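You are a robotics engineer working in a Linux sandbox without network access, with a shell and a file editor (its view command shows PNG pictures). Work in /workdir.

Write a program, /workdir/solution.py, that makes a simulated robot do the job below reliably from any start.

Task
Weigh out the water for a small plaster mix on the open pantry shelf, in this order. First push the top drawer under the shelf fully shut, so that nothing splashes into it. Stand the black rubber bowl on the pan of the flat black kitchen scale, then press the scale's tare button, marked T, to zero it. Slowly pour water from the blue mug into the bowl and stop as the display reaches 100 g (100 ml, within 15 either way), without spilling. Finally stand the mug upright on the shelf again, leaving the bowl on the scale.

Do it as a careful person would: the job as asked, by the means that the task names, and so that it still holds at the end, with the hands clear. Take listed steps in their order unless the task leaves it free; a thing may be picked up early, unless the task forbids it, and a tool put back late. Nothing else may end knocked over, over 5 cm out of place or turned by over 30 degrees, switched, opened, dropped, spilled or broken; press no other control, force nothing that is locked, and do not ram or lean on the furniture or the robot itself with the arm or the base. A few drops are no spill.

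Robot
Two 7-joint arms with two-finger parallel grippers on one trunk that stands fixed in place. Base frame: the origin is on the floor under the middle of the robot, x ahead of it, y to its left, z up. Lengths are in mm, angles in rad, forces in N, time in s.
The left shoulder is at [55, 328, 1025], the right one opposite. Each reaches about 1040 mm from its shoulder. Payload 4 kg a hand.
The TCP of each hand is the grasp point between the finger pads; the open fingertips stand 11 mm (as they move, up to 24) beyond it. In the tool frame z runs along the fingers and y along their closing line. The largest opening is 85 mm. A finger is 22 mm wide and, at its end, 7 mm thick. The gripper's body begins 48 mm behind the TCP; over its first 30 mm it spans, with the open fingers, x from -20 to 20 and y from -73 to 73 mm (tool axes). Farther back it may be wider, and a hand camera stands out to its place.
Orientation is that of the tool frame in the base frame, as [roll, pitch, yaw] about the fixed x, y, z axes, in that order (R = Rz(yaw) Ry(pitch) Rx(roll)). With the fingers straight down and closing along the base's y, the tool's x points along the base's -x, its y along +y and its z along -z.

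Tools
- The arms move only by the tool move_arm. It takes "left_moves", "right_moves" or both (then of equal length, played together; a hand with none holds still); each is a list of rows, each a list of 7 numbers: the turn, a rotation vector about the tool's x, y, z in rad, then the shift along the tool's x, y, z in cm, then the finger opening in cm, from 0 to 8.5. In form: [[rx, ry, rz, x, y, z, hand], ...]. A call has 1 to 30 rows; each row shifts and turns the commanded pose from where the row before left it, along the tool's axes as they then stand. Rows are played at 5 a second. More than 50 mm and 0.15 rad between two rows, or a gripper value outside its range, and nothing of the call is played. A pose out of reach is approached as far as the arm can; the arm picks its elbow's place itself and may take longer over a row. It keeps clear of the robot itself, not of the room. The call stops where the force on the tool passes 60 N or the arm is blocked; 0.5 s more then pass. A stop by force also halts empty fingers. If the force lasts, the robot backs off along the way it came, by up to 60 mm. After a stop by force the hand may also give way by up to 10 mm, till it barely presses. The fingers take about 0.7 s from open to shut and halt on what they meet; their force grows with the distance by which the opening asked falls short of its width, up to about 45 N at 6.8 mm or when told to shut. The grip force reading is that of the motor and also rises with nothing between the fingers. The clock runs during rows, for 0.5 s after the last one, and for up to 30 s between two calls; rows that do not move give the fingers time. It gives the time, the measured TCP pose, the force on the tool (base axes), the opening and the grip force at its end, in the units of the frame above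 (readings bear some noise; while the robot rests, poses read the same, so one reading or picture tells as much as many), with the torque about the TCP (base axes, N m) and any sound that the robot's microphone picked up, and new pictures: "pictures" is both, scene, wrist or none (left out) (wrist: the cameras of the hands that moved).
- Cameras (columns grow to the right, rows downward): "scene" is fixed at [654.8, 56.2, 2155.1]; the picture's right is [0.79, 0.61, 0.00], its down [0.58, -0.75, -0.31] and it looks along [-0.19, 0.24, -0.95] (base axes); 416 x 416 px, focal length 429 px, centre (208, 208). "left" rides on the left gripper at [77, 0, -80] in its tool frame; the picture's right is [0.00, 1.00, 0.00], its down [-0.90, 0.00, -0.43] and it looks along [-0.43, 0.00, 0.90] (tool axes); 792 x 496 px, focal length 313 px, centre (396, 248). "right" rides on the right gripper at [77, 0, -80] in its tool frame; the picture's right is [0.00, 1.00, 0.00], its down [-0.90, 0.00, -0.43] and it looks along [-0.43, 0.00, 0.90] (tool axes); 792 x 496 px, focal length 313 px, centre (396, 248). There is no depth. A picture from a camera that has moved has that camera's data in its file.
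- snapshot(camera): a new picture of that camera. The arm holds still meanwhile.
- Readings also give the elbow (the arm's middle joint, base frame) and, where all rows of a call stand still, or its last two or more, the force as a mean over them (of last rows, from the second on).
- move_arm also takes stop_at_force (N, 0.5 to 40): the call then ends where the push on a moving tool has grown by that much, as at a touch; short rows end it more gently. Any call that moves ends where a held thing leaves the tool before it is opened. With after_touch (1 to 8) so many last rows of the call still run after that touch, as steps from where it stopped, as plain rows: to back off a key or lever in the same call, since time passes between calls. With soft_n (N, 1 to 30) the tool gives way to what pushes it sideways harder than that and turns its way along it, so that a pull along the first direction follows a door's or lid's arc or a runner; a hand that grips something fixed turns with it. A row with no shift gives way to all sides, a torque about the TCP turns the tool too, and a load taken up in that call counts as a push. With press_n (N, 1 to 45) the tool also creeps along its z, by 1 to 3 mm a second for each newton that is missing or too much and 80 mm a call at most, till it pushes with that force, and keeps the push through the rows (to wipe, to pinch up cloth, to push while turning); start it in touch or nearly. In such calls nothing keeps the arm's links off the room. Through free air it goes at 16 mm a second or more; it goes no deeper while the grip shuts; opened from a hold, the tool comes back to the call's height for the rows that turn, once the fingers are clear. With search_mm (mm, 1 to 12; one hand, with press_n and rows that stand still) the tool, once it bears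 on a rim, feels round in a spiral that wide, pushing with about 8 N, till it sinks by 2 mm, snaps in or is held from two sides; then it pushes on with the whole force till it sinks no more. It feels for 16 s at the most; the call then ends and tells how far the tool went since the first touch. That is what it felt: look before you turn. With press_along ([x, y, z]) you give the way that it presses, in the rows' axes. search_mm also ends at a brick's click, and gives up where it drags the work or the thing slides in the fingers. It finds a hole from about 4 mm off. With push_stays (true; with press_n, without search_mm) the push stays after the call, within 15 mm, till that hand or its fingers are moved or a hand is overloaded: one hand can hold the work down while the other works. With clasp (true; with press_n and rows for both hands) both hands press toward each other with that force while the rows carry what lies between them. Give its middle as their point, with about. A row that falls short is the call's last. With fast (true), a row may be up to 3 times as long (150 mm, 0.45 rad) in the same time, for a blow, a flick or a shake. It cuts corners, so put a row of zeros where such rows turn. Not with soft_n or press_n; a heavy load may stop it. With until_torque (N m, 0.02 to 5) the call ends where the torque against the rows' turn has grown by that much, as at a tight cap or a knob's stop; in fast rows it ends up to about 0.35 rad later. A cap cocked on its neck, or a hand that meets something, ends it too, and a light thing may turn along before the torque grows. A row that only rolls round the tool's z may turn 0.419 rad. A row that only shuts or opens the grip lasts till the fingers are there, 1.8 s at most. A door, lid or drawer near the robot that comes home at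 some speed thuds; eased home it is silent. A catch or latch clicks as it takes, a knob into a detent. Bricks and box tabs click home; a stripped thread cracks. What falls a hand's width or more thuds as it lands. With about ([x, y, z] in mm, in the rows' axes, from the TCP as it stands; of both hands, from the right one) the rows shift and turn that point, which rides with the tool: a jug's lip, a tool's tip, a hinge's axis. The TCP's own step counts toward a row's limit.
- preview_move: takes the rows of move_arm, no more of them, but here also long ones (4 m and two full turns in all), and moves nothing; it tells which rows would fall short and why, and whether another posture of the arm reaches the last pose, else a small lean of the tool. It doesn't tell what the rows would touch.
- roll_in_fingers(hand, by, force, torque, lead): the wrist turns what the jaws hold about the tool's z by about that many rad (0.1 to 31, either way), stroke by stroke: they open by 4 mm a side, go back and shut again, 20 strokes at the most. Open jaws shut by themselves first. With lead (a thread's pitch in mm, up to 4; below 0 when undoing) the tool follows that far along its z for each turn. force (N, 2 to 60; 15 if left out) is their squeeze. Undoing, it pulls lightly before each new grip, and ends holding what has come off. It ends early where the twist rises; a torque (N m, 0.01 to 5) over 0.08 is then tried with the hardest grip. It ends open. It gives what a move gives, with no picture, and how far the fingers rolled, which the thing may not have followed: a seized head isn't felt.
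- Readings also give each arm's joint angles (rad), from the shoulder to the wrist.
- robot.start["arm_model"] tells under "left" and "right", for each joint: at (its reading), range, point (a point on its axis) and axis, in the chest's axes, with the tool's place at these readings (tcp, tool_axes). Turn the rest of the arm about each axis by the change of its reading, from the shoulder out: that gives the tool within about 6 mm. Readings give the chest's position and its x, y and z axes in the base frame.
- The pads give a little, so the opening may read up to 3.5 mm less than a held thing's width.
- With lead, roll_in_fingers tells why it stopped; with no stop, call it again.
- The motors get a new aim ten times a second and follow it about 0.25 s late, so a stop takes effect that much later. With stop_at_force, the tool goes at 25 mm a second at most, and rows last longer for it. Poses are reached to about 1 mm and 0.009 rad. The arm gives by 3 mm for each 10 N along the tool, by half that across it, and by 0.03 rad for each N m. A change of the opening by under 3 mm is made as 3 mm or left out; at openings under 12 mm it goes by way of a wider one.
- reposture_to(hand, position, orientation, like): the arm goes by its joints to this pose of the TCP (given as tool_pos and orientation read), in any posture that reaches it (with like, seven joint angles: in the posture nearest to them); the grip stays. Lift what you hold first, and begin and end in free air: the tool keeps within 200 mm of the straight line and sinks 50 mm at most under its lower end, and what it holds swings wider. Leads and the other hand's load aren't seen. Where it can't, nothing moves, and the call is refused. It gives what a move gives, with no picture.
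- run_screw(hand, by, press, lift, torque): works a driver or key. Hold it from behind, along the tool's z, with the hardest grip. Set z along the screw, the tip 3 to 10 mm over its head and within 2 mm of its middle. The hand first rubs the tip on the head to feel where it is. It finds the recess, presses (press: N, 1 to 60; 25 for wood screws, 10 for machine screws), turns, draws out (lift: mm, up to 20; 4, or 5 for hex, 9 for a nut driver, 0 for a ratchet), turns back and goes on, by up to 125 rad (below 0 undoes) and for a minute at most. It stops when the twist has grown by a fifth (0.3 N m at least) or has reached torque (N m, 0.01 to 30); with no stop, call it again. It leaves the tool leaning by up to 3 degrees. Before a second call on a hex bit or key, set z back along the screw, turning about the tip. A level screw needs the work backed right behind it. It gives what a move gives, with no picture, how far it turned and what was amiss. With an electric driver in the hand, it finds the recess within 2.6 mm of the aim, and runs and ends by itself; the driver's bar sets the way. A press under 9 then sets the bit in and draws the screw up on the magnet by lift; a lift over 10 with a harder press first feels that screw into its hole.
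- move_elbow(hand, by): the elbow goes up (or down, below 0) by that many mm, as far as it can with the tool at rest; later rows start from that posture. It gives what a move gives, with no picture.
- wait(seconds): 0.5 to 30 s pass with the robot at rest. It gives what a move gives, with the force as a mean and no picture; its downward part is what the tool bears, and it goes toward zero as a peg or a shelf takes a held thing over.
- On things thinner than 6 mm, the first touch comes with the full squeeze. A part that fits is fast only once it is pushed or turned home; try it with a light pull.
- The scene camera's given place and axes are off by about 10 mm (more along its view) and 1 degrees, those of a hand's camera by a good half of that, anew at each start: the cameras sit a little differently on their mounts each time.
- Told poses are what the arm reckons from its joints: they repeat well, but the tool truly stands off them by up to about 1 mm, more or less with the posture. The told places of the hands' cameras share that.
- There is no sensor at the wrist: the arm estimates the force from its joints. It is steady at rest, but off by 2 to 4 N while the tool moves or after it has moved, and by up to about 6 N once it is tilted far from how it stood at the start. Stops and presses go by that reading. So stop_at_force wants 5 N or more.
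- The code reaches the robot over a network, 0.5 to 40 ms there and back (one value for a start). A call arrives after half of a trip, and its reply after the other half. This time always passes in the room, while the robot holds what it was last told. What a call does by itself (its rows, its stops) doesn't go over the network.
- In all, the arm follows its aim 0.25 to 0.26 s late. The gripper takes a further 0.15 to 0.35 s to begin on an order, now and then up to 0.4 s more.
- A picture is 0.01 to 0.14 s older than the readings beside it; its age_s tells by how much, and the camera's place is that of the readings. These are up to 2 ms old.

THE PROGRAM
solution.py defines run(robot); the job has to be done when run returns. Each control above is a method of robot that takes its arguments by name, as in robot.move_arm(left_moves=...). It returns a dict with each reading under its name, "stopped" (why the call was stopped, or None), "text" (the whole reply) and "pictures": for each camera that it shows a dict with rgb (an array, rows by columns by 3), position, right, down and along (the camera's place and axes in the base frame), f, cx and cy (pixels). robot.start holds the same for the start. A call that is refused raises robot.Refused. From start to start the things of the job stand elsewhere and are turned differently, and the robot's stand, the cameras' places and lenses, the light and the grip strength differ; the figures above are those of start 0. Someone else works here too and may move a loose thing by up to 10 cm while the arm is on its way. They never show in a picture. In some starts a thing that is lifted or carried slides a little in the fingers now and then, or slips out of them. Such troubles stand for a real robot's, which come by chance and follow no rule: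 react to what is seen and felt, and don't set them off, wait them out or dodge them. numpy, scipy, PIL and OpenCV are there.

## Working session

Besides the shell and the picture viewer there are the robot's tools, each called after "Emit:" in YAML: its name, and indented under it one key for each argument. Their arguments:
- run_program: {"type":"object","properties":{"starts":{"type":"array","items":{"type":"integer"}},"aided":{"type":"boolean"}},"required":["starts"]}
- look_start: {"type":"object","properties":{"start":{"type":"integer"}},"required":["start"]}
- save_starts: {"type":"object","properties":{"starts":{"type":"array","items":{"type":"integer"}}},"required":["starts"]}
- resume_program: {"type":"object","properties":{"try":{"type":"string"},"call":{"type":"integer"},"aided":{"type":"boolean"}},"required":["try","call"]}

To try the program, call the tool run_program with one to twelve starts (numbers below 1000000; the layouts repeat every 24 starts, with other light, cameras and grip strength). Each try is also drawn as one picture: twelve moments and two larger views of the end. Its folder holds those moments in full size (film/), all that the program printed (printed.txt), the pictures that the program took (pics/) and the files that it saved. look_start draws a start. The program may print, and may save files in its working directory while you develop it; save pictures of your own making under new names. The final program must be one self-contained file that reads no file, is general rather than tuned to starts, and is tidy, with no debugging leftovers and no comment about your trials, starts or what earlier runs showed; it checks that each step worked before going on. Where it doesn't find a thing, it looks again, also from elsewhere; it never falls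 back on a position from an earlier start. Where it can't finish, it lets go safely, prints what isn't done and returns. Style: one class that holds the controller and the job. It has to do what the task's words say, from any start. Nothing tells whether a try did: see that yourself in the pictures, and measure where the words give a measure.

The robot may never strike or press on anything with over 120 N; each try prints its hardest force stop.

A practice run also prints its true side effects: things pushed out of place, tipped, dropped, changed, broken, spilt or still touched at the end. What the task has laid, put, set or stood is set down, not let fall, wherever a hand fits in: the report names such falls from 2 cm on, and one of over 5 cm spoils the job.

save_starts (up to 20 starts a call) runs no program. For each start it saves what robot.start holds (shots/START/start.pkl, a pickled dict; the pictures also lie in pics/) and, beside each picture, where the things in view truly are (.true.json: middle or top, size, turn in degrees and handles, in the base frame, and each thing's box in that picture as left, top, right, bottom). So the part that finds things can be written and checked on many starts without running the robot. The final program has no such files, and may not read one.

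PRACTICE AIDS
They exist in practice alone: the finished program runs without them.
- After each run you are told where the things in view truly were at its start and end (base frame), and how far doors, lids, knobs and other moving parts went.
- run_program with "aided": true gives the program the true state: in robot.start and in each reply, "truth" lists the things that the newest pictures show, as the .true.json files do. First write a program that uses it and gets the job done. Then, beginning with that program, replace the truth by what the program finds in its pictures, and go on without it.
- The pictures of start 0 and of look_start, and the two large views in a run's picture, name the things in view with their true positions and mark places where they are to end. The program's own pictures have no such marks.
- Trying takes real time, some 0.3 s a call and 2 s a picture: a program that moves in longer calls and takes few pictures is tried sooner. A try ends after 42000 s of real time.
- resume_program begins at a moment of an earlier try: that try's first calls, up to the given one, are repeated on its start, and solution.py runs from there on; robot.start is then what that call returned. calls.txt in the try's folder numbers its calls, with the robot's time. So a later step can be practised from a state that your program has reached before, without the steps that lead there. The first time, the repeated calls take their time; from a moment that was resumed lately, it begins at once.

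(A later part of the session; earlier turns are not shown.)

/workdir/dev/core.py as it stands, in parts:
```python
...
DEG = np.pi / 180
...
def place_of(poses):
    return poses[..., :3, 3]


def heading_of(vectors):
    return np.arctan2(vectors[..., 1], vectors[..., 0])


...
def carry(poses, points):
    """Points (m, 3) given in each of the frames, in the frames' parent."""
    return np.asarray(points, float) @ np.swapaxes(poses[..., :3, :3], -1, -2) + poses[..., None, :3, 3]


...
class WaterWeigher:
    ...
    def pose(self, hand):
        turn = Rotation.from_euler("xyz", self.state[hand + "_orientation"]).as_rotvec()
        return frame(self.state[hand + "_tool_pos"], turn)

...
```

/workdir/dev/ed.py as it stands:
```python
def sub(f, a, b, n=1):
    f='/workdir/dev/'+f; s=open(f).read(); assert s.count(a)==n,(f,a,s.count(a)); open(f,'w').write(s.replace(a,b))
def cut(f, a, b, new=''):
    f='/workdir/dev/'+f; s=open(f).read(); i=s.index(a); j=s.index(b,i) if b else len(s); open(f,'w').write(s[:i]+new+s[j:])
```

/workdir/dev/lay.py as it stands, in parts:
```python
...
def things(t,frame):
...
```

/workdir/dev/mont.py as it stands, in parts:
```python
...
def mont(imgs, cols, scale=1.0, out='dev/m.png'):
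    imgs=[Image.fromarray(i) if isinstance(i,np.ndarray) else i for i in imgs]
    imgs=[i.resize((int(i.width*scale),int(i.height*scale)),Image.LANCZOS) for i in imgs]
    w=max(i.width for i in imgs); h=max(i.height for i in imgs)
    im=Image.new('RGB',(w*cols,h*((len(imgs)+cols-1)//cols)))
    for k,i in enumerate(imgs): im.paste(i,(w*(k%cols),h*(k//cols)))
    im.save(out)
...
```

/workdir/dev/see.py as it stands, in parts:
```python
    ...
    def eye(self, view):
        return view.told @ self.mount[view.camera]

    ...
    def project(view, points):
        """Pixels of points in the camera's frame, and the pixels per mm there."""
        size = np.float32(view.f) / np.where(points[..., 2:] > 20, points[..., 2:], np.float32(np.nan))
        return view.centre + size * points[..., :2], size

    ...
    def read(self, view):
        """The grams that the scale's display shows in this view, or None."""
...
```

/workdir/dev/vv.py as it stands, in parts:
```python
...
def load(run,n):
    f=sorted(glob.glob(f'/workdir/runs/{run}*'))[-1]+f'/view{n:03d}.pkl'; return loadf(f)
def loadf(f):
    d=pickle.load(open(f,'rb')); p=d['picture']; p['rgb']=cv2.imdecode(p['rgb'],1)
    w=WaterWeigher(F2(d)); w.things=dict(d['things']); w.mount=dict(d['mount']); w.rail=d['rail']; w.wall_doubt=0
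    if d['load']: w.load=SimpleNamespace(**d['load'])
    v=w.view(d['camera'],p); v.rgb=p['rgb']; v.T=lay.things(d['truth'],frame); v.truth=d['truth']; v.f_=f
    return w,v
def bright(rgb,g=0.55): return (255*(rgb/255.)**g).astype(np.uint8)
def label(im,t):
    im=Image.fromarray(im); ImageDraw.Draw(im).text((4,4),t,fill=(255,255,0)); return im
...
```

View /workdir/runs/013_start6/film.png

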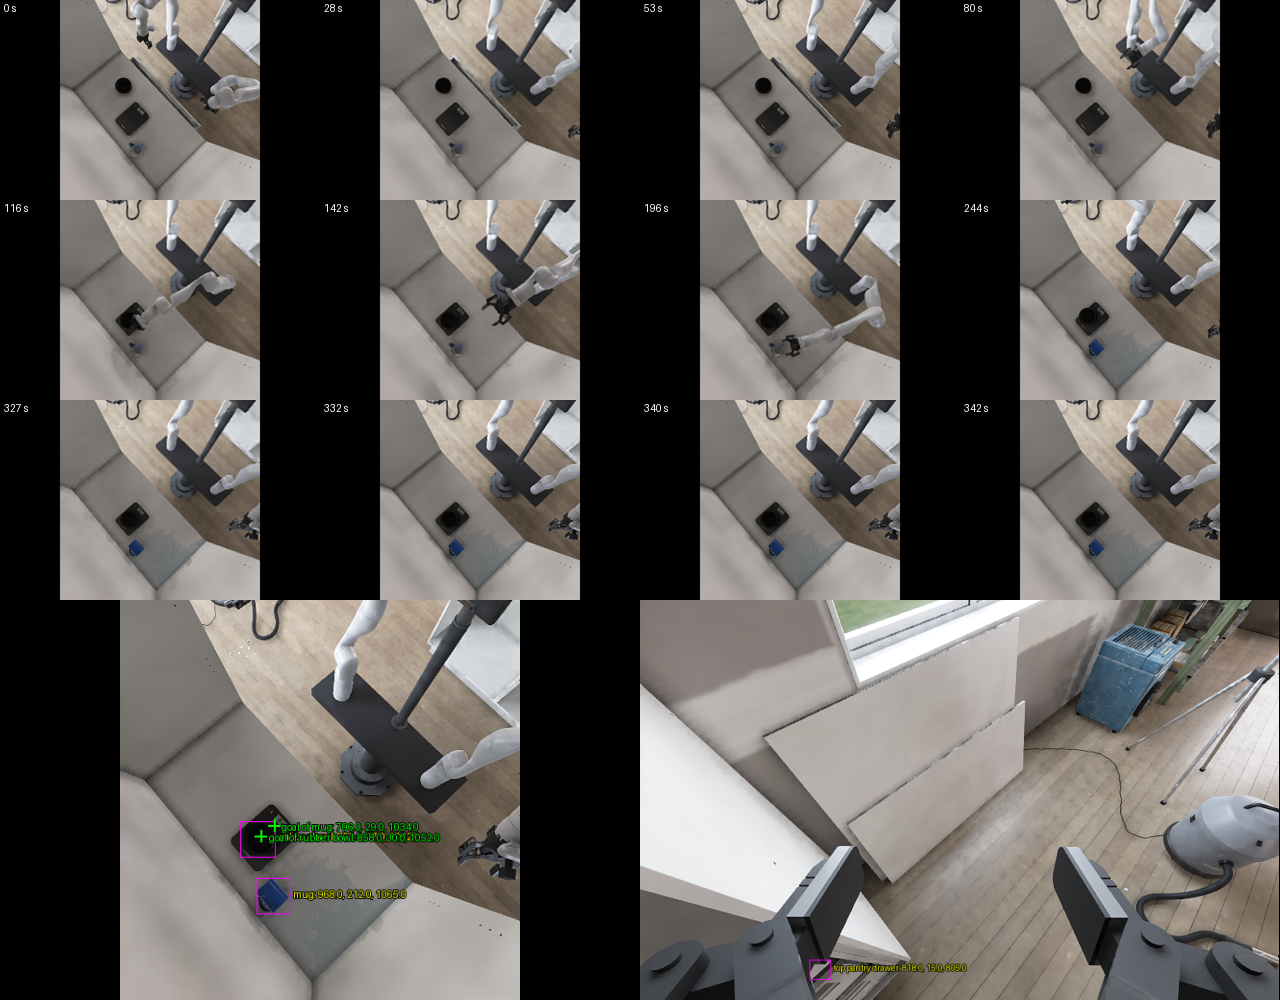

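```bash
cd /workdir; for s in 1 4 10; do grep -B5 '^setback' runs/013_start$s/printed.txt | grep -E "READ|scale|watch" | cut -c1-140 | sed "s/^/$s /"; done; python3 dev/vv.py 3 0.66 013_start9:22,68,97 013_start4:$(grep -B1 '^setback' runs/013_start4/printed.txt | grep -o ' v[0-9]*' | tr -d ' v' | paste -sd,) 013_start1:$(grep -B1 '^setback' runs/013_start1/printed.txt | grep -o ' v[0-9]*' | tr -d ' v' | paste -sd,)
```

```text
1 [  296|209.1] PLAN watch_ways right 3.4 [ 221.8 -274.7   50.4] veer 37 dip 36 []
1 [  315|219.1]   v20 right scale True (0.76, 0.76) q0.56 [  95.  -101.6    0. ] err [-0.4  1.   0. ] 1.1deg
1 [  315|219.1]   v20 READ 0 (0.98,) tilt 0.0
1 setback: the scale is not ready for pouring
1 [  418|299.6] PLAN watch_ways right 4.1 [ 210.1 -265.4   50.4] veer 37 dip 36 []
1 [  438|309.1]   v27 right scale True (0.75, 0.75) q0.53 [ 87.  -92.1   0. ] err [0. 1. 0.] 0.9deg
1 [  438|309.1]   v27 READ 0 (0.97,) tilt 0.0
1 setback: the scale is not ready for pouring
4 [  284|195.3] PLAN watch_ways left 6.2 [ -55.1 -354.8  185.4] veer -26 dip 36 []
4 [  305|205.7]   v20 left scale True (0.32, 0.1) q0.15 [ 122.6 -209.7    0. ] err [ -70.3 -128.6    0. ] 16.0deg
4 [  305|205.7]   v20 READ None (0.24,) tilt 0.0
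4 setback: the scale is not ready for pouring
4 [  364|249.8] PLAN watch_ways left 6.6 [   0.2 -412.6  185.4] veer 0 dip 36 []
4 [  376|255.7]   v24 left scale True (0.32, 0.14) q0.28 [ 182.4 -245.1    0. ] err [ -10.5 -164.2    0. ] 18.6deg
4 [  376|255.7]   v24 READ None (0.21,) tilt 0.0
4 setback: the scale is not ready for pouring
4 [  438|303.6] PLAN watch_ways left 6.8 [  -0.3 -412.2  185.4] veer 0 dip 36 []
4 [  455|311.2]   v28 left scale True (0.3, 0.14) q0.15 [ 163.5 -238.     0. ] err [ -28.8 -157.3    0. ] 16.1deg
4 [  455|311.2]   v28 READ None (0.33,) tilt 0.0
4 setback: the scale is not ready for pouring
4 [ 2482|410.9]   v62 READ 97 (0.99,) tilt 63.8
4 [ 2639|412.5]   v64 READ None (0.86,) tilt 64.6
4 [ 2655|412.5]   v65 READ None (0.87,) tilt 64.6
4 [ 2671|412.5]   v66 READ None (0.86,) tilt 64.6
10 [  352|241.7] PLAN watch_ways right 3.6 [  60.2 -201.8   76. ] veer 0 dip 46 []
10 [  373|252.5]   v23 right scale True (0.71, 0.69) q0.53 [-6.7 10.1  0. ] err [-1.2  1.3  0. ] 0.5deg
10 [  374|252.5]   v23 READ 0 (0.98,) tilt 0.0
10 setback: the scale is not ready for pouring
```

View /workdir/dev/m.png

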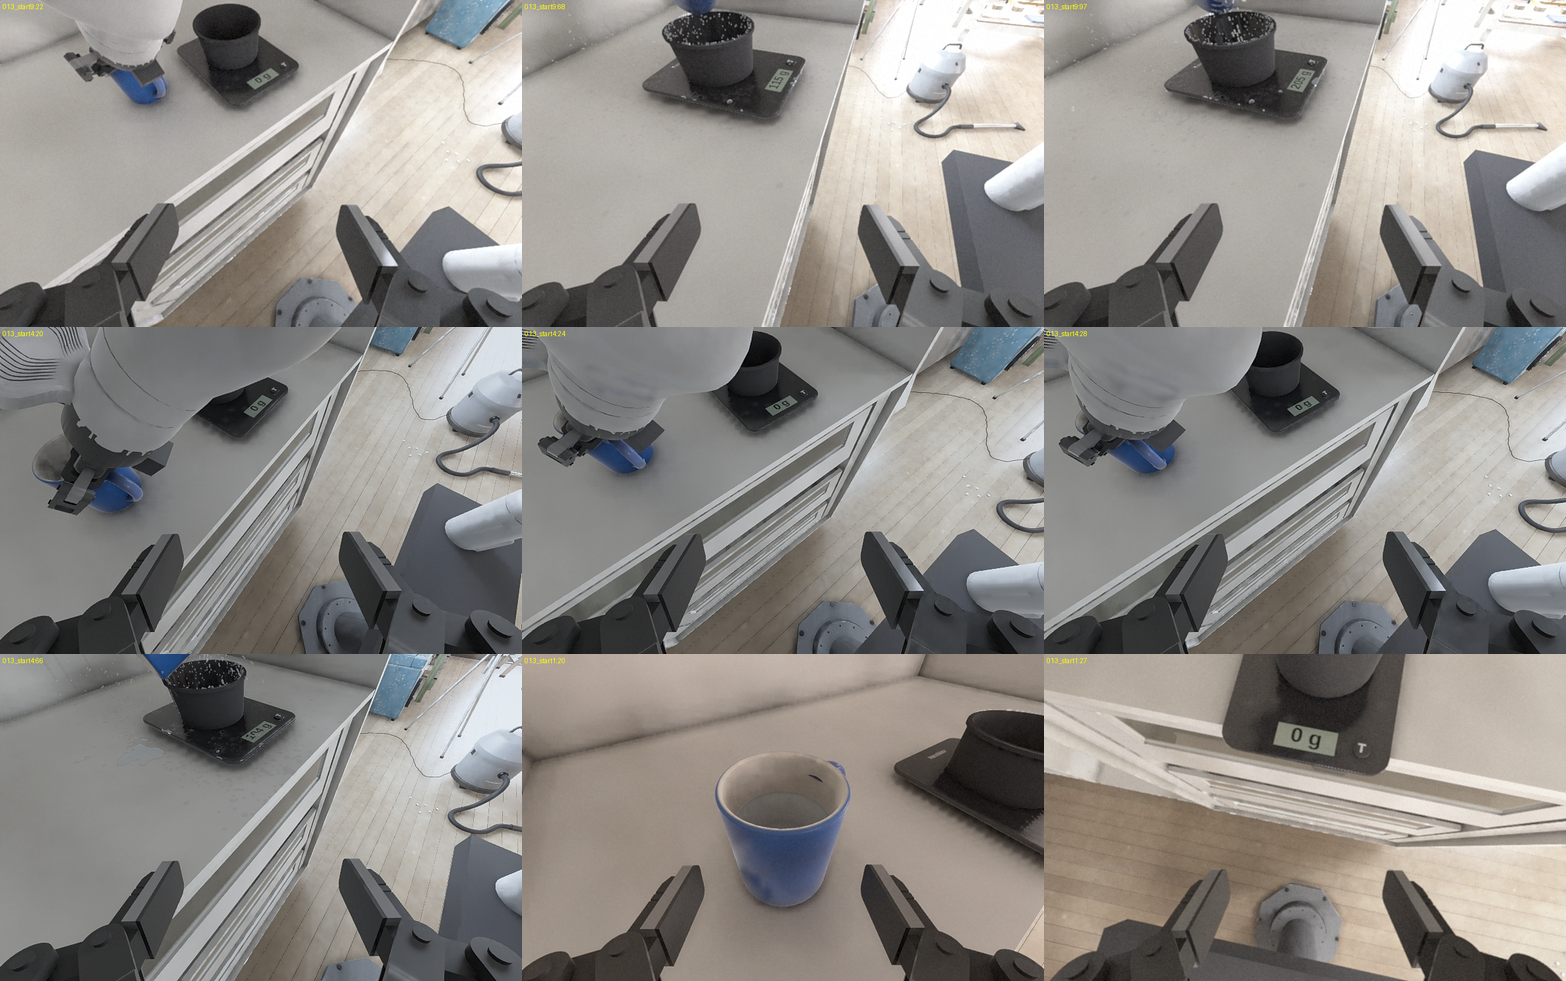

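```bash
cd /workdir; cat > dev/w1.py <<'E'
# crops round the bowl from the watcher: w1.py run grams-range
exec(open('/workdir/dev/vv.py').read())
import re
def reads(run):
    return [(int(m[1]),m[2],float(m[3])) for m in re.finditer(r'v(\d+) READ (\S+) .*tilt ([\d.]+)',open(f'/workdir/runs/{run}/printed.txt').read())]
def crop(run,n,t,size=150,px=380,z=40):
    w,v=load(run,n); c,s=w.project(v,carry(np.linalg.inv(w.eye(v))@w.things['bowl'],[(0,0,z)])); r=float(s[0,0]*size)
    M=np.float32([[px/2/r,0,px/2-c[0,0]*px/2/r],[0,px/2/r,px/2-c[0,1]*px/2/r]])
    return label(bright(cv2.warpAffine(v.rgb,M,(px,px),flags=cv2.INTER_CUBIC),.75),f'{run[4:]}:{n} {t}')
if sys.argv[0].endswith('w1.py'):
    ims=[]
    if sys.argv[1]=='last':
        for run in sys.argv[2:]:
            R=[r for r in reads(run) if r[2]>30]
            if R: ims.append(crop(run,R[-1][0],f'{R[-1][1]}g {R[-1][2]}'))
    else:
        for run in sys.argv[1:]: ims+=[crop(run,n,f'{g}g {t}') for n,g,t in reads(run) if t>45][:16]
    mont(ims,4,1.0,'/workdir/dev/m.png')
E
python3 dev/w1.py last 013_start{0,1,4,5,7,8,9,10,11,13,23}; cp dev/m.png dev/m2.png; python3 dev/w1.py 013_start5; grep -h "PLAN pour_ways" runs/013_start{0,1,4,5,7,8,9,10,11,13,23}/printed.txt -c; for s in 0 1 4 5 7 8 9 10 11 13 23; do echo -n "$s "; grep -B40 -m1 "tilt 18" runs/013_start$s/printed.txt | grep "PLAN pour_ways" | tail -1; done
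```

```text
2
6
10
2
2
2
4
8
2
2
2
0 [  262|173.4] PLAN pour_ways left 6.2 [-107.7 -200.2   70. ] veer -36 dip 60 [-30, 10]
1 [  511|367.9] PLAN pour_ways left 12.8 [-220.5 -202.    50. ] veer 0 dip 10 [60, -38]
4 [  501|344.9] PLAN pour_ways right 13.1 [-77.6 -88.5  70. ] veer -18 dip 40 [-40, 18]
5 [  264|188.4] PLAN pour_ways left 7.9 [-423.   -17.5   50. ] veer 0 dip 20 [30, -14]
7 [  258|177.2] PLAN pour_ways left 7.4 [-407.9  -16.1   50. ] veer 0 dip 20 [-40, -23]
8 [  288|197.0] PLAN pour_ways left 14.3 [-182.    96.6   70. ] veer -12 dip 40 [60, -31]
9 [  375|263.5] PLAN pour_ways right 10.5 [ 14.5 -34.4  70. ] veer -18 dip 40 [40, -1]
10 [  545|373.3] PLAN pour_ways left 12.3 [-260.5 -132.9   50. ] veer -42 dip 20 [50, -36]
11 [  253|185.3] PLAN pour_ways left 14.4 [-316.9 -160.    70. ] veer -30 dip 40 [60, -33]
13 [  275|191.3] PLAN pour_ways left 6.5 [-283.8 -110.4   50. ] veer -36 dip 20 [30, -68]
23 [  270|171.1] PLAN pour_ways left 5.9 [-235.1   68.6   60. ] veer -36 dip 60 [30, 10]Traceback (most recent call last):
  File "/workdir/dev/w1.py", line 15, in <module>
    if R: ims.append(crop(run,R[-1][0],f'{R[-1][1]}g {R[-1][2]}'))
                     ~~~~^^^^^^^^^^^^^^^^^^^^^^^^^^^^^^^^^^^^^^^^
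  File "/workdir/dev/w1.py", line 7, in crop
    w,v=load(run,n); c,s=w.project(v,carry(np.linalg.inv(w.eye(v))@w.things['bowl'],[(0,0,z)])); r=float(s[0,0]*size)
        ~~~~^^^^^^^
  File "<string>", line 7, in load
  File "<string>", line 9, in loadf
FileNotFoundError: [Errno 2] No such file or directory: '/workdir/runs/013_start13/view065.pkl'
```

View /workdir/dev/m2.png

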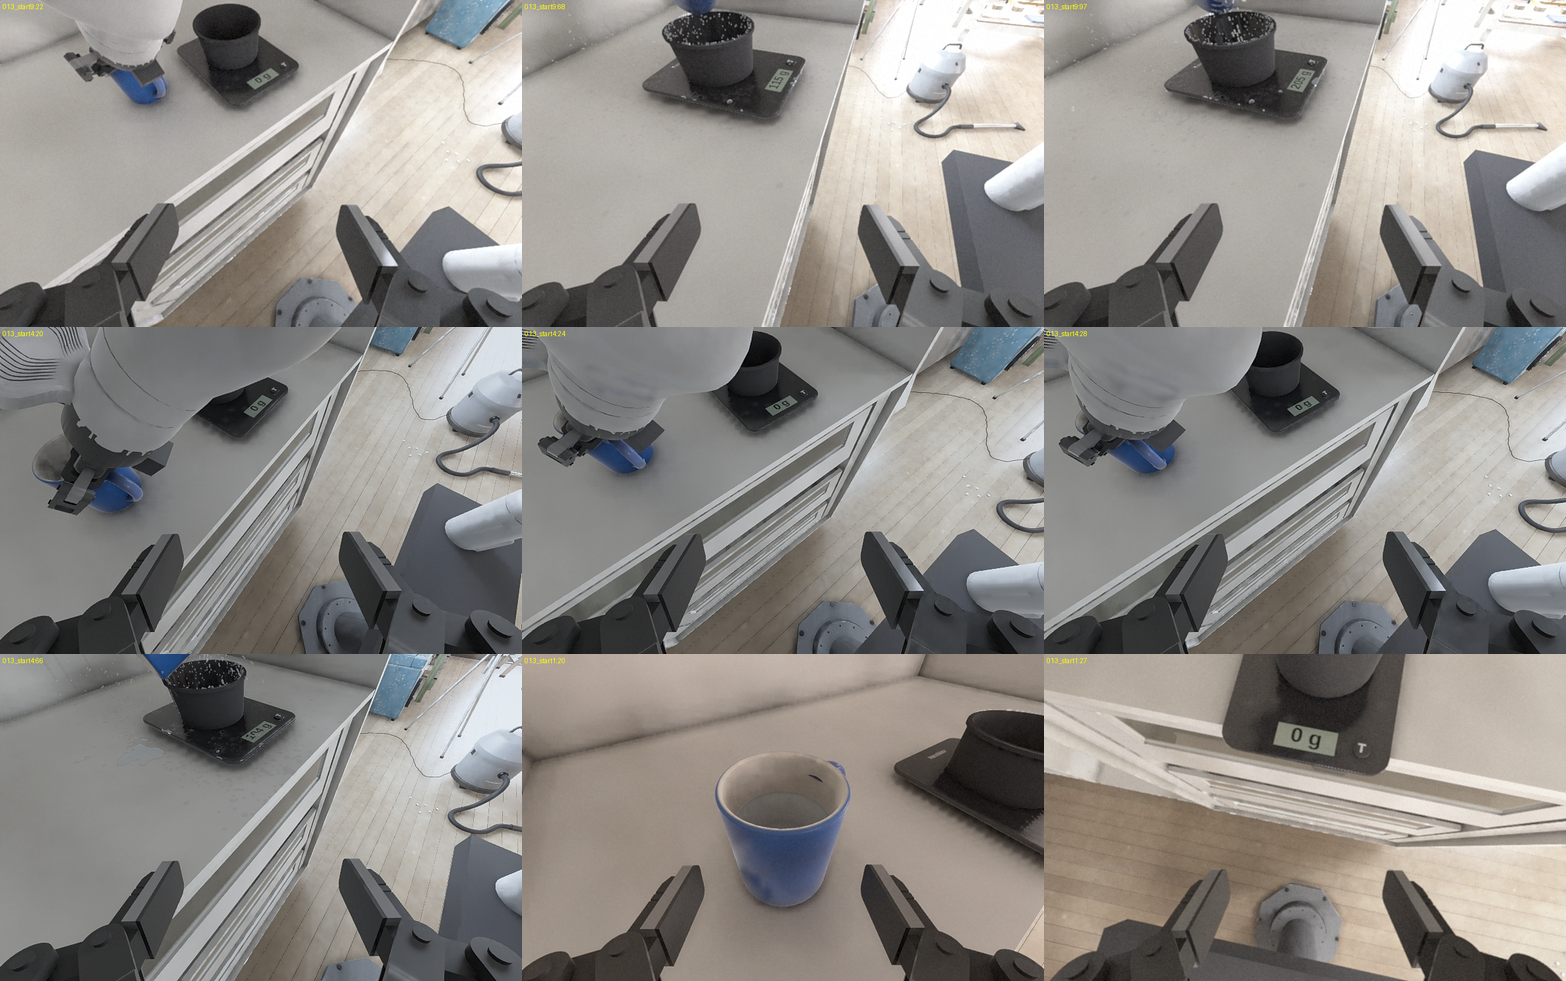

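View /workdir/dev/m.png

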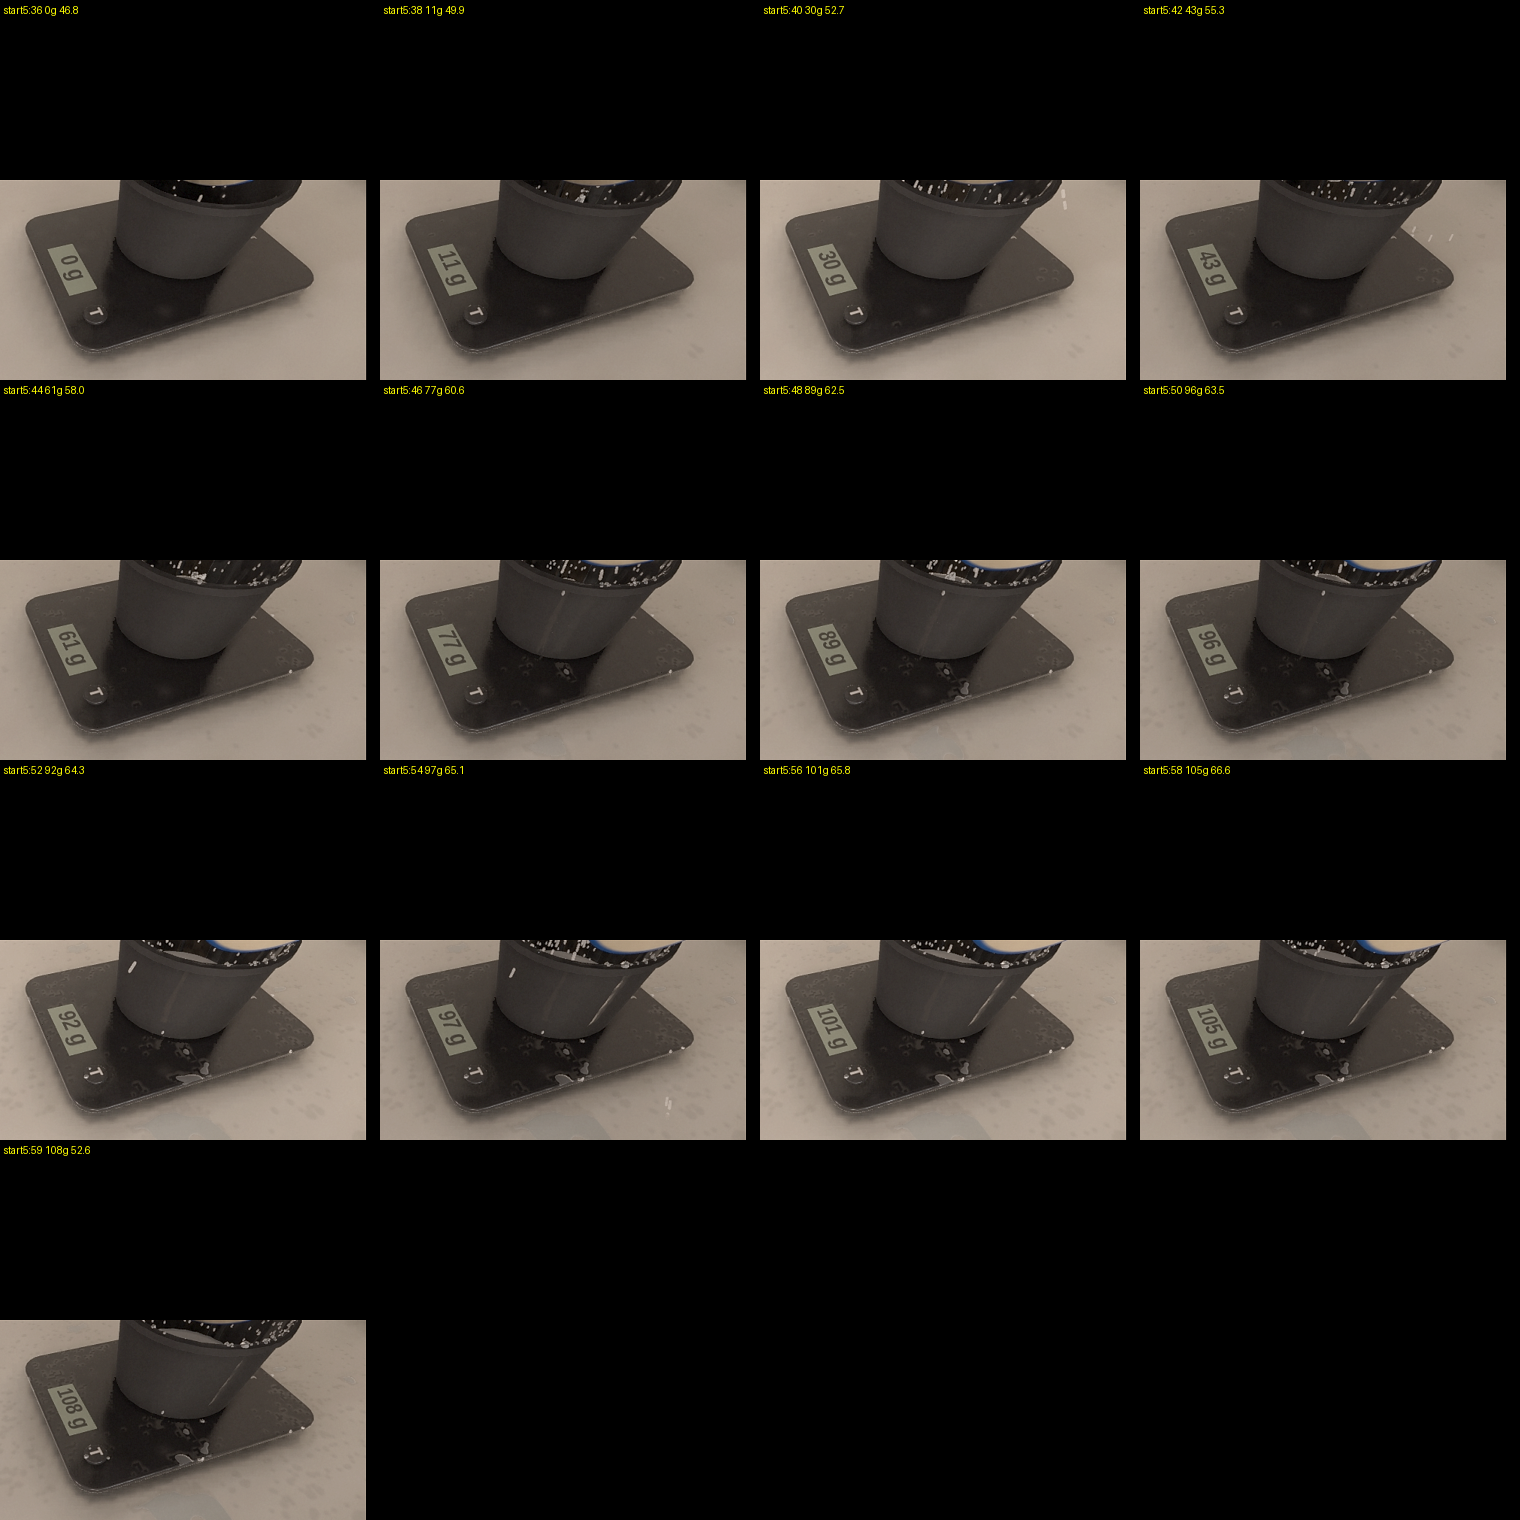

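```bash
cd /workdir; python3 - <<'E'
exec(open('/workdir/dev/ed.py').read())
sub('vv.py',"f=sorted(glob.glob(f'/workdir/runs/{run}*'))[-1]+f'/view{n:03d}.pkl'","f=f'/workdir/runs/{run}/view{n:03d}.pkl'")
E
python3 dev/w1.py last 013_start{0,1,4,5,7,8,9,10,11,13,23}; cp dev/m.png dev/m2.png; python3 dev/vv.py 3 0.66 013_start5:39,43,45,47,51,55 013_start9:53,55,67
```

```text
(no output)
```

View /workdir/dev/m2.png

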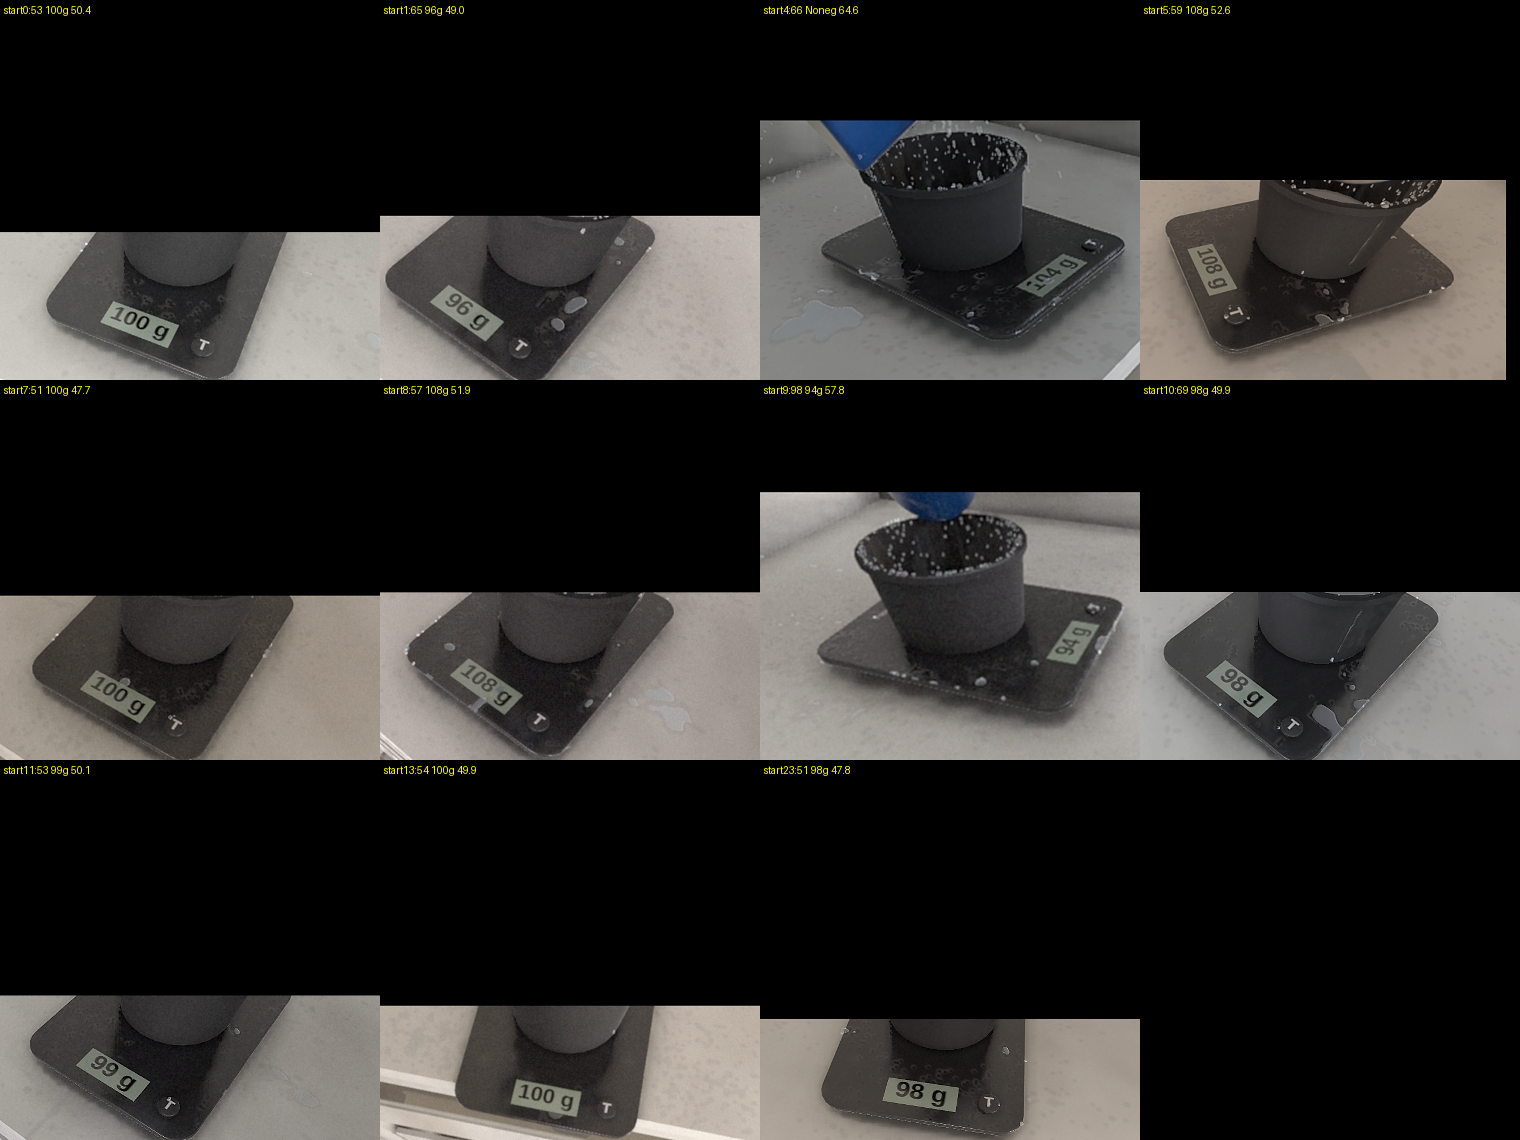

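View /workdir/dev/m.png

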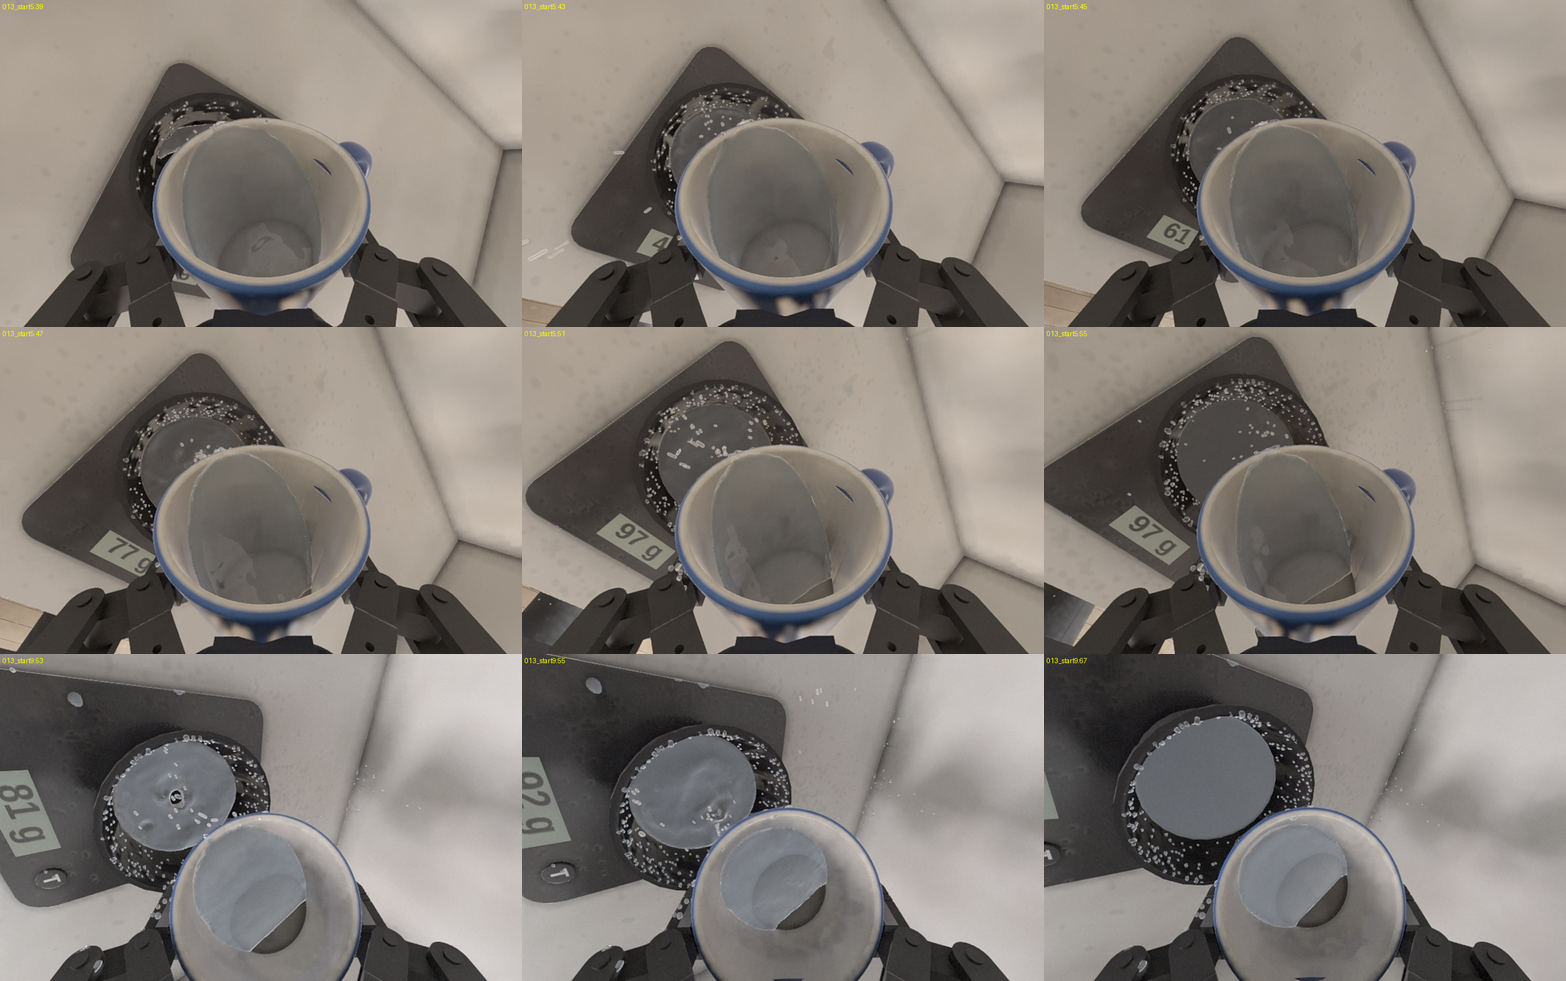

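```bash
cd /workdir; cat dev/e4.py | head -60; for r in runs/00[3-9]* runs/01[01]*; do echo $r $(ls $r/pics | wc -l) $(ls $r | grep -c png); tail -3 $r/printed.txt | cut -c1-150; done
cat > dev/w2.py <<'E'
exec(open('/workdir/dev/vv.py').read())
for run in sys.argv[1:]:
    out=[]
    for f in sorted(glob.glob(f'/workdir/runs/{run}/view*.pkl')):
        d=pickle.load(open(f,'rb'))
        if not d['load'] or d['camera']!=d['load']['hand'] or 'aside' not in d['load']: continue
        w,v=loadf(f); M=w.pose(v.camera)@np.linalg.inv(w.load.hold); t=np.degrees(np.arccos(M[2,2]))
        if t<42: continue
        B=v.T['bowl']; u=M[:3,2]*(1,1,0); u/=np.linalg.norm(u); dn=u*M[2,2]-Z*np.sin(t*DEG)
        lip=place_of(M)+M[:3,2]*95+dn*39-place_of(B); foot=lip-M[:3,2]*95; s=np.cross(Z,u)
        out.append(f'{t:.0f}: lip {lip@u:.0f},{lip@s:.0f},{lip[2]-60:.0f} foot {foot@u:.0f},{foot[2]-60:.0f}'); hd=np.degrees(heading_of(u))
    print(run,f'dir {hd:.0f}',' | '.join(out[::2][:7]))
E
python3 dev/w2.py 013_start{0,1,4,5,7,8,9,10,11,13,23}
```

```text
def run(robot):
    x=X(robot); x.shelf()
    x.jump('left',x.P(-150,-300,250),x.RR(0,20)); x.jump('right',x.P(200,-350,250),x.RR(-30,30))
    # side view and top view of the left hand
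    x.go('right',x.P(150,-420,170),x.RR(-90,-25+0),pictures='both')
    x.fingers('left',0); x.snap('right')
    x.go('left',x.P(-150,-300,250),x.RR(0,20,90)); x.snap('right')
    x.fingers('left',85); x.snap('right')
    x.fingers('left',40); x.snap('right')
    x.go('left',x.P(-300,-350,200),x.RR(0,40))
    x.go('right',x.P(200,-400,100),x.RR(-20,20),grip=0)
    x.go('right',x.P(150,-390,-78),x.RR(-20,15),pictures='both')
    o=x.go('right',x.P(150,-300,-78),x.RR(-20,15),step=5,stop_at_force=6,pictures='both'); print(o['text'])
    for k in range(14):
        p,R=x.pose('right'); o=x.go('right',p+x.V*10,step=5,stop_at_force=40,pictures='wrist' if k%4==0 else 'none'); print(x.truth['top pantry drawer']['now'], [l for l in o['text'].split('\n') if 'sound' in l or 'hear' in l])
        if o['stopped']: break
    print(o['text']); x.snap('scene'); x.snap('right'); print(x.truth['top pantry drawer']['now'])
    x.go('right',x.P(150,-390,-78),pictures='wrist');  print(x.truth['top pantry drawer']['now'])
    x.go('right',x.P(150,-390,150),x.RR(-20,40),grip=40,pictures='wrist')
    b=np.array(x.truth['rubber bowl']['centre']); b[2]=1034; print(x.L(b))
    R=x.RR(-25,55); g=b+R[:,1]*55.5+[0,0,45]
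    x.go('right',g-R[:,2]*70,R,pictures='both')
    x.go('right',g,R,step=10,stop_at_force=10,pictures='both')
    x.fingers('right',0,pictures='wrist')
    x.go('right',g+[0,0,45],step=10,pictures='both'); print(x.truth['rubber bowl'])
    x.note(robot.wait(seconds=1)); x.show('right')
    pan=np.array(x.truth['kitchen scale pan']['top']); g2=g-b+pan
    x.go('right',g2+[0,0,25],step=20,pictures='both'); print(x.truth['rubber bowl'])
    o=x.go('right',g2-[0,0,10],step=3,stop_at_force=6,pictures='both'); print(x.truth['rubber bowl'],o['text'])
    x.fingers('right',40,pictures='wrist')
    x.go('right',g2-R[:,2]*80,R,pictures='both'); print(x.truth['rubber bowl'])
    t=np.array(x.truth['kitchen scale tare button']['handles'][0]); R=x.RR(-25,60)
    tip=R@np.array([-11,0,24.]); 
    x.go('right',t-tip+[0,0,120],R,grip=0,pictures='both')
    x.go('right',t-tip+[0,0,15],R,pictures='both')
    o=x.go('right',t-tip-[0,0,8],R,step=2,stop_at_force=10,pictures='both'); print(o['text'],x.truth['kitchen scale tare button'])
    x.go('right',t-tip+[0,0,15],R,pictures='wrist')
    x.go('right',x.P(20,-260,80),x.RR(-40,35),grip=85,pictures='both')
runs/003_start2 44 1
t=19.1 right at [ 330.4 -403.4  213.9] err (array([  -3.4, -130.4,  213.9]), array([-0.893, -0.014,  2.33 ])) F [-0.1, -0.7, 1.5] [0.21, 0.1, 0.01] w 
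t=19.8 right at [ 329.8 -404.   212.9] err (array([ -4. , -29.8,  12.9]), array([-0.571,  0.1  ,  2.413])) F [-0.1, -0.6, 1.9] [0.25, 0.03, 0.0] w 85.
dict_keys(['stopped', 'text', 'taken', 'truth', 'pictures']) taken
runs/004_start2 6 1
left joints allow a turn about the tool's z of: [2.967, -3.142]
chest position: [0.1, 0.2, 1024.8]
chest axes: [[1.0, 0.0, 0.0], [0.0, 1.0, 0.0], [0.0, 0.0, 1.0]]
runs/005_start2 54 1
t=52.4 right at [ 300.5 -379.   199.2] err (array([ 1. , -0.5, -0.8]), array([ 0.002, -0.002,  0.003])) F [1.6, 0.7, 0.3] [-0.09, 0.42, -0.18] w 85.1 
t=54.3 right at [  60.4 -290.   130.1] err (array([ 0. , -0.4,  0.1]), array([-0.002, -0.007, -0.002])) F [0.4, 0.3, -1.4] [0.13, 0.05, -0.17] w 85.1 
t=56.4 right at [ -20.3 -239.3   71.2] err (array([0.7, 0.3, 1.2]), array([0.004, 0.006, 0.001])) F [1.0, 0.8, -0.2] [-0.01, 0.17, -0.29] w 85.1 0.1 q
runs/006_start2 92 1
stops so far: 3, the hardest at 74 N {'name': 'kitchen scale tare button', 'centre': [624.0, 111.0, 1053.0], 'handles': [[624.0, 111.0, 1055.0]], 'mov
t=80.7 right at [ -79.9 -173.3   58.1] err (array([ 0.9, -1.1, -4.2]), array([-0.001,  0.   ,  0.   ])) F [0.3, 1.1, -0.1] [-0.26, 0.13, -0.24] w 0.0 
t=82.6 right at [  19.9 -260.4   80.2] err (array([-0.4,  0.1,  0.2]), array([-0.001,  0.   ,  0.006])) F [-1.0, -0.2, -1.3] [0.13, 0.04, -0.37] w 85.
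runs/007_start2 110 1
{'name': 'mug', 'centre': [759.0, 88.0, 1151.0], 'size': [116.0, 78.0, 95.0], 'yaw': 19.0, 'tilt': 70, 'foot_top_z': [1077.0, 1225.0], 'handles': [[80
t=190.2 down left [-336.4 -179.4   73.4] F [-0.5, 0.7, -1.6] [-0.14, 0.08, -0.02] w 78.4 28.5 stop stopped in row 6 (left hand): the force on the tool
{'top pantry drawer': {'name': 'top pantry drawer', 'centre': [818.0, 15.0, 805.0], 'handles': [[574.0, 15.0, 954.0]], 'moves': 'slides', 'axis': [-1.
runs/008_start2 20 1
159.3 59
160.9 63
163.4 2
runs/009_start2 0 1
  File "solution.py", line 365, in go
    raise RuntimeError(stopped)
RuntimeError: stopped in row 6 (left hand): the held thing left the tool; the commanded pose is now the measured one
runs/010_start2 28 1
165.5 59
167.1 63
169.6 2
runs/011_start2 28 1
159.4 59
161.1 63
162.8 65
013_start0 dir -147 43: lip 32,1,71 foot -34,2 | 50: lip 34,0,63 foot -39,2 | 55: lip 34,1,60 foot -44,6 | 61: lip 28,1,55 foot -55,8 | 64: lip 25,1,51 foot -60,9
013_start1 dir 47 43: lip 33,-10,68 foot -32,-2 | 50: lip 36,-11,63 foot -36,1 | 55: lip 34,-10,60 foot -44,5 | 60: lip 28,-11,55 foot -54,8
013_start4 dir -103 43: lip 25,-2,68 foot -40,-1 | 50: lip 30,-4,62 foot -43,1 | 55: lip 29,-4,59 foot -50,5 | 60: lip 24,-5,55 foot -58,7 | 63: lip 20,-5,49 foot -64,7
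013_start5 dir 71 43: lip 27,1,70 foot -38,1 | 50: lip 30,2,63 foot -42,1 | 55: lip 30,3,60 foot -48,6 | 60: lip 25,2,55 foot -58,8 | 63: lip 21,3,51 foot -64,8 | 65: lip 20,3,49 foot -65,8
013_start7 dir -111 43: lip 31,-2,70 foot -34,1 | 50: lip 33,-2,63 foot -40,2 | 55: lip 33,-2,60 foot -45,6 | 60: lip 28,-2,57 foot -54,9
013_start8 dir 90 43: lip 30,1,67 foot -35,-2 | 50: lip 33,1,63 foot -39,1 | 55: lip 32,1,57 foot -46,3 | 60: lip 27,0,53 foot -56,6 | 63: lip 23,1,49 foot -62,6 | 65: lip 22,2,46 foot -64,6
013_start9 dir 129 43: lip 30,-1,67 foot -35,-2 | 50: lip 33,-0,62 foot -40,1 | 55: lip 32,0,58 foot -46,3 | 60: lip 26,1,54 foot -56,7 | 63: lip 24,1,50 foot -61,7 | 65: lip 23,0,46 foot -64,6 | 67: lip 21,0,44 foot -66,6
013_start10 dir 57 43: lip 32,-0,71 foot -34,2 | 50: lip 34,0,63 foot -38,2 | 55: lip 33,-0,60 foot -45,6 | 61: lip 28,0,57 foot -55,10 | 63: lip 25,-0,52 foot -60,9
013_start11 dir 88 44: lip 30,2,72 foot -35,3 | 50: lip 33,2,63 foot -40,2 | 55: lip 32,3,61 foot -46,7 | 61: lip 27,3,56 foot -56,10 | 63: lip 24,3,53 foot -61,10
013_start13 dir 15 43: lip 29,3,69 foot -37,0 | 50: lip 31,4,63 foot -42,2 | 55: lip 31,4,59 foot -47,5 | 61: lip 26,4,55 foot -57,8 | 63: lip 23,5,51 foot -62,8
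013_start23 dir 168 43: lip 29,-0,70 foot -36,1 | 50: lip 33,0,62 foot -40,1 | 55: lip 32,1,58 foot -46,4 | 60: lip 26,-0,55 foot -56,7ls: cannot access 'runs/009_start2/pics': No such file or directory
```

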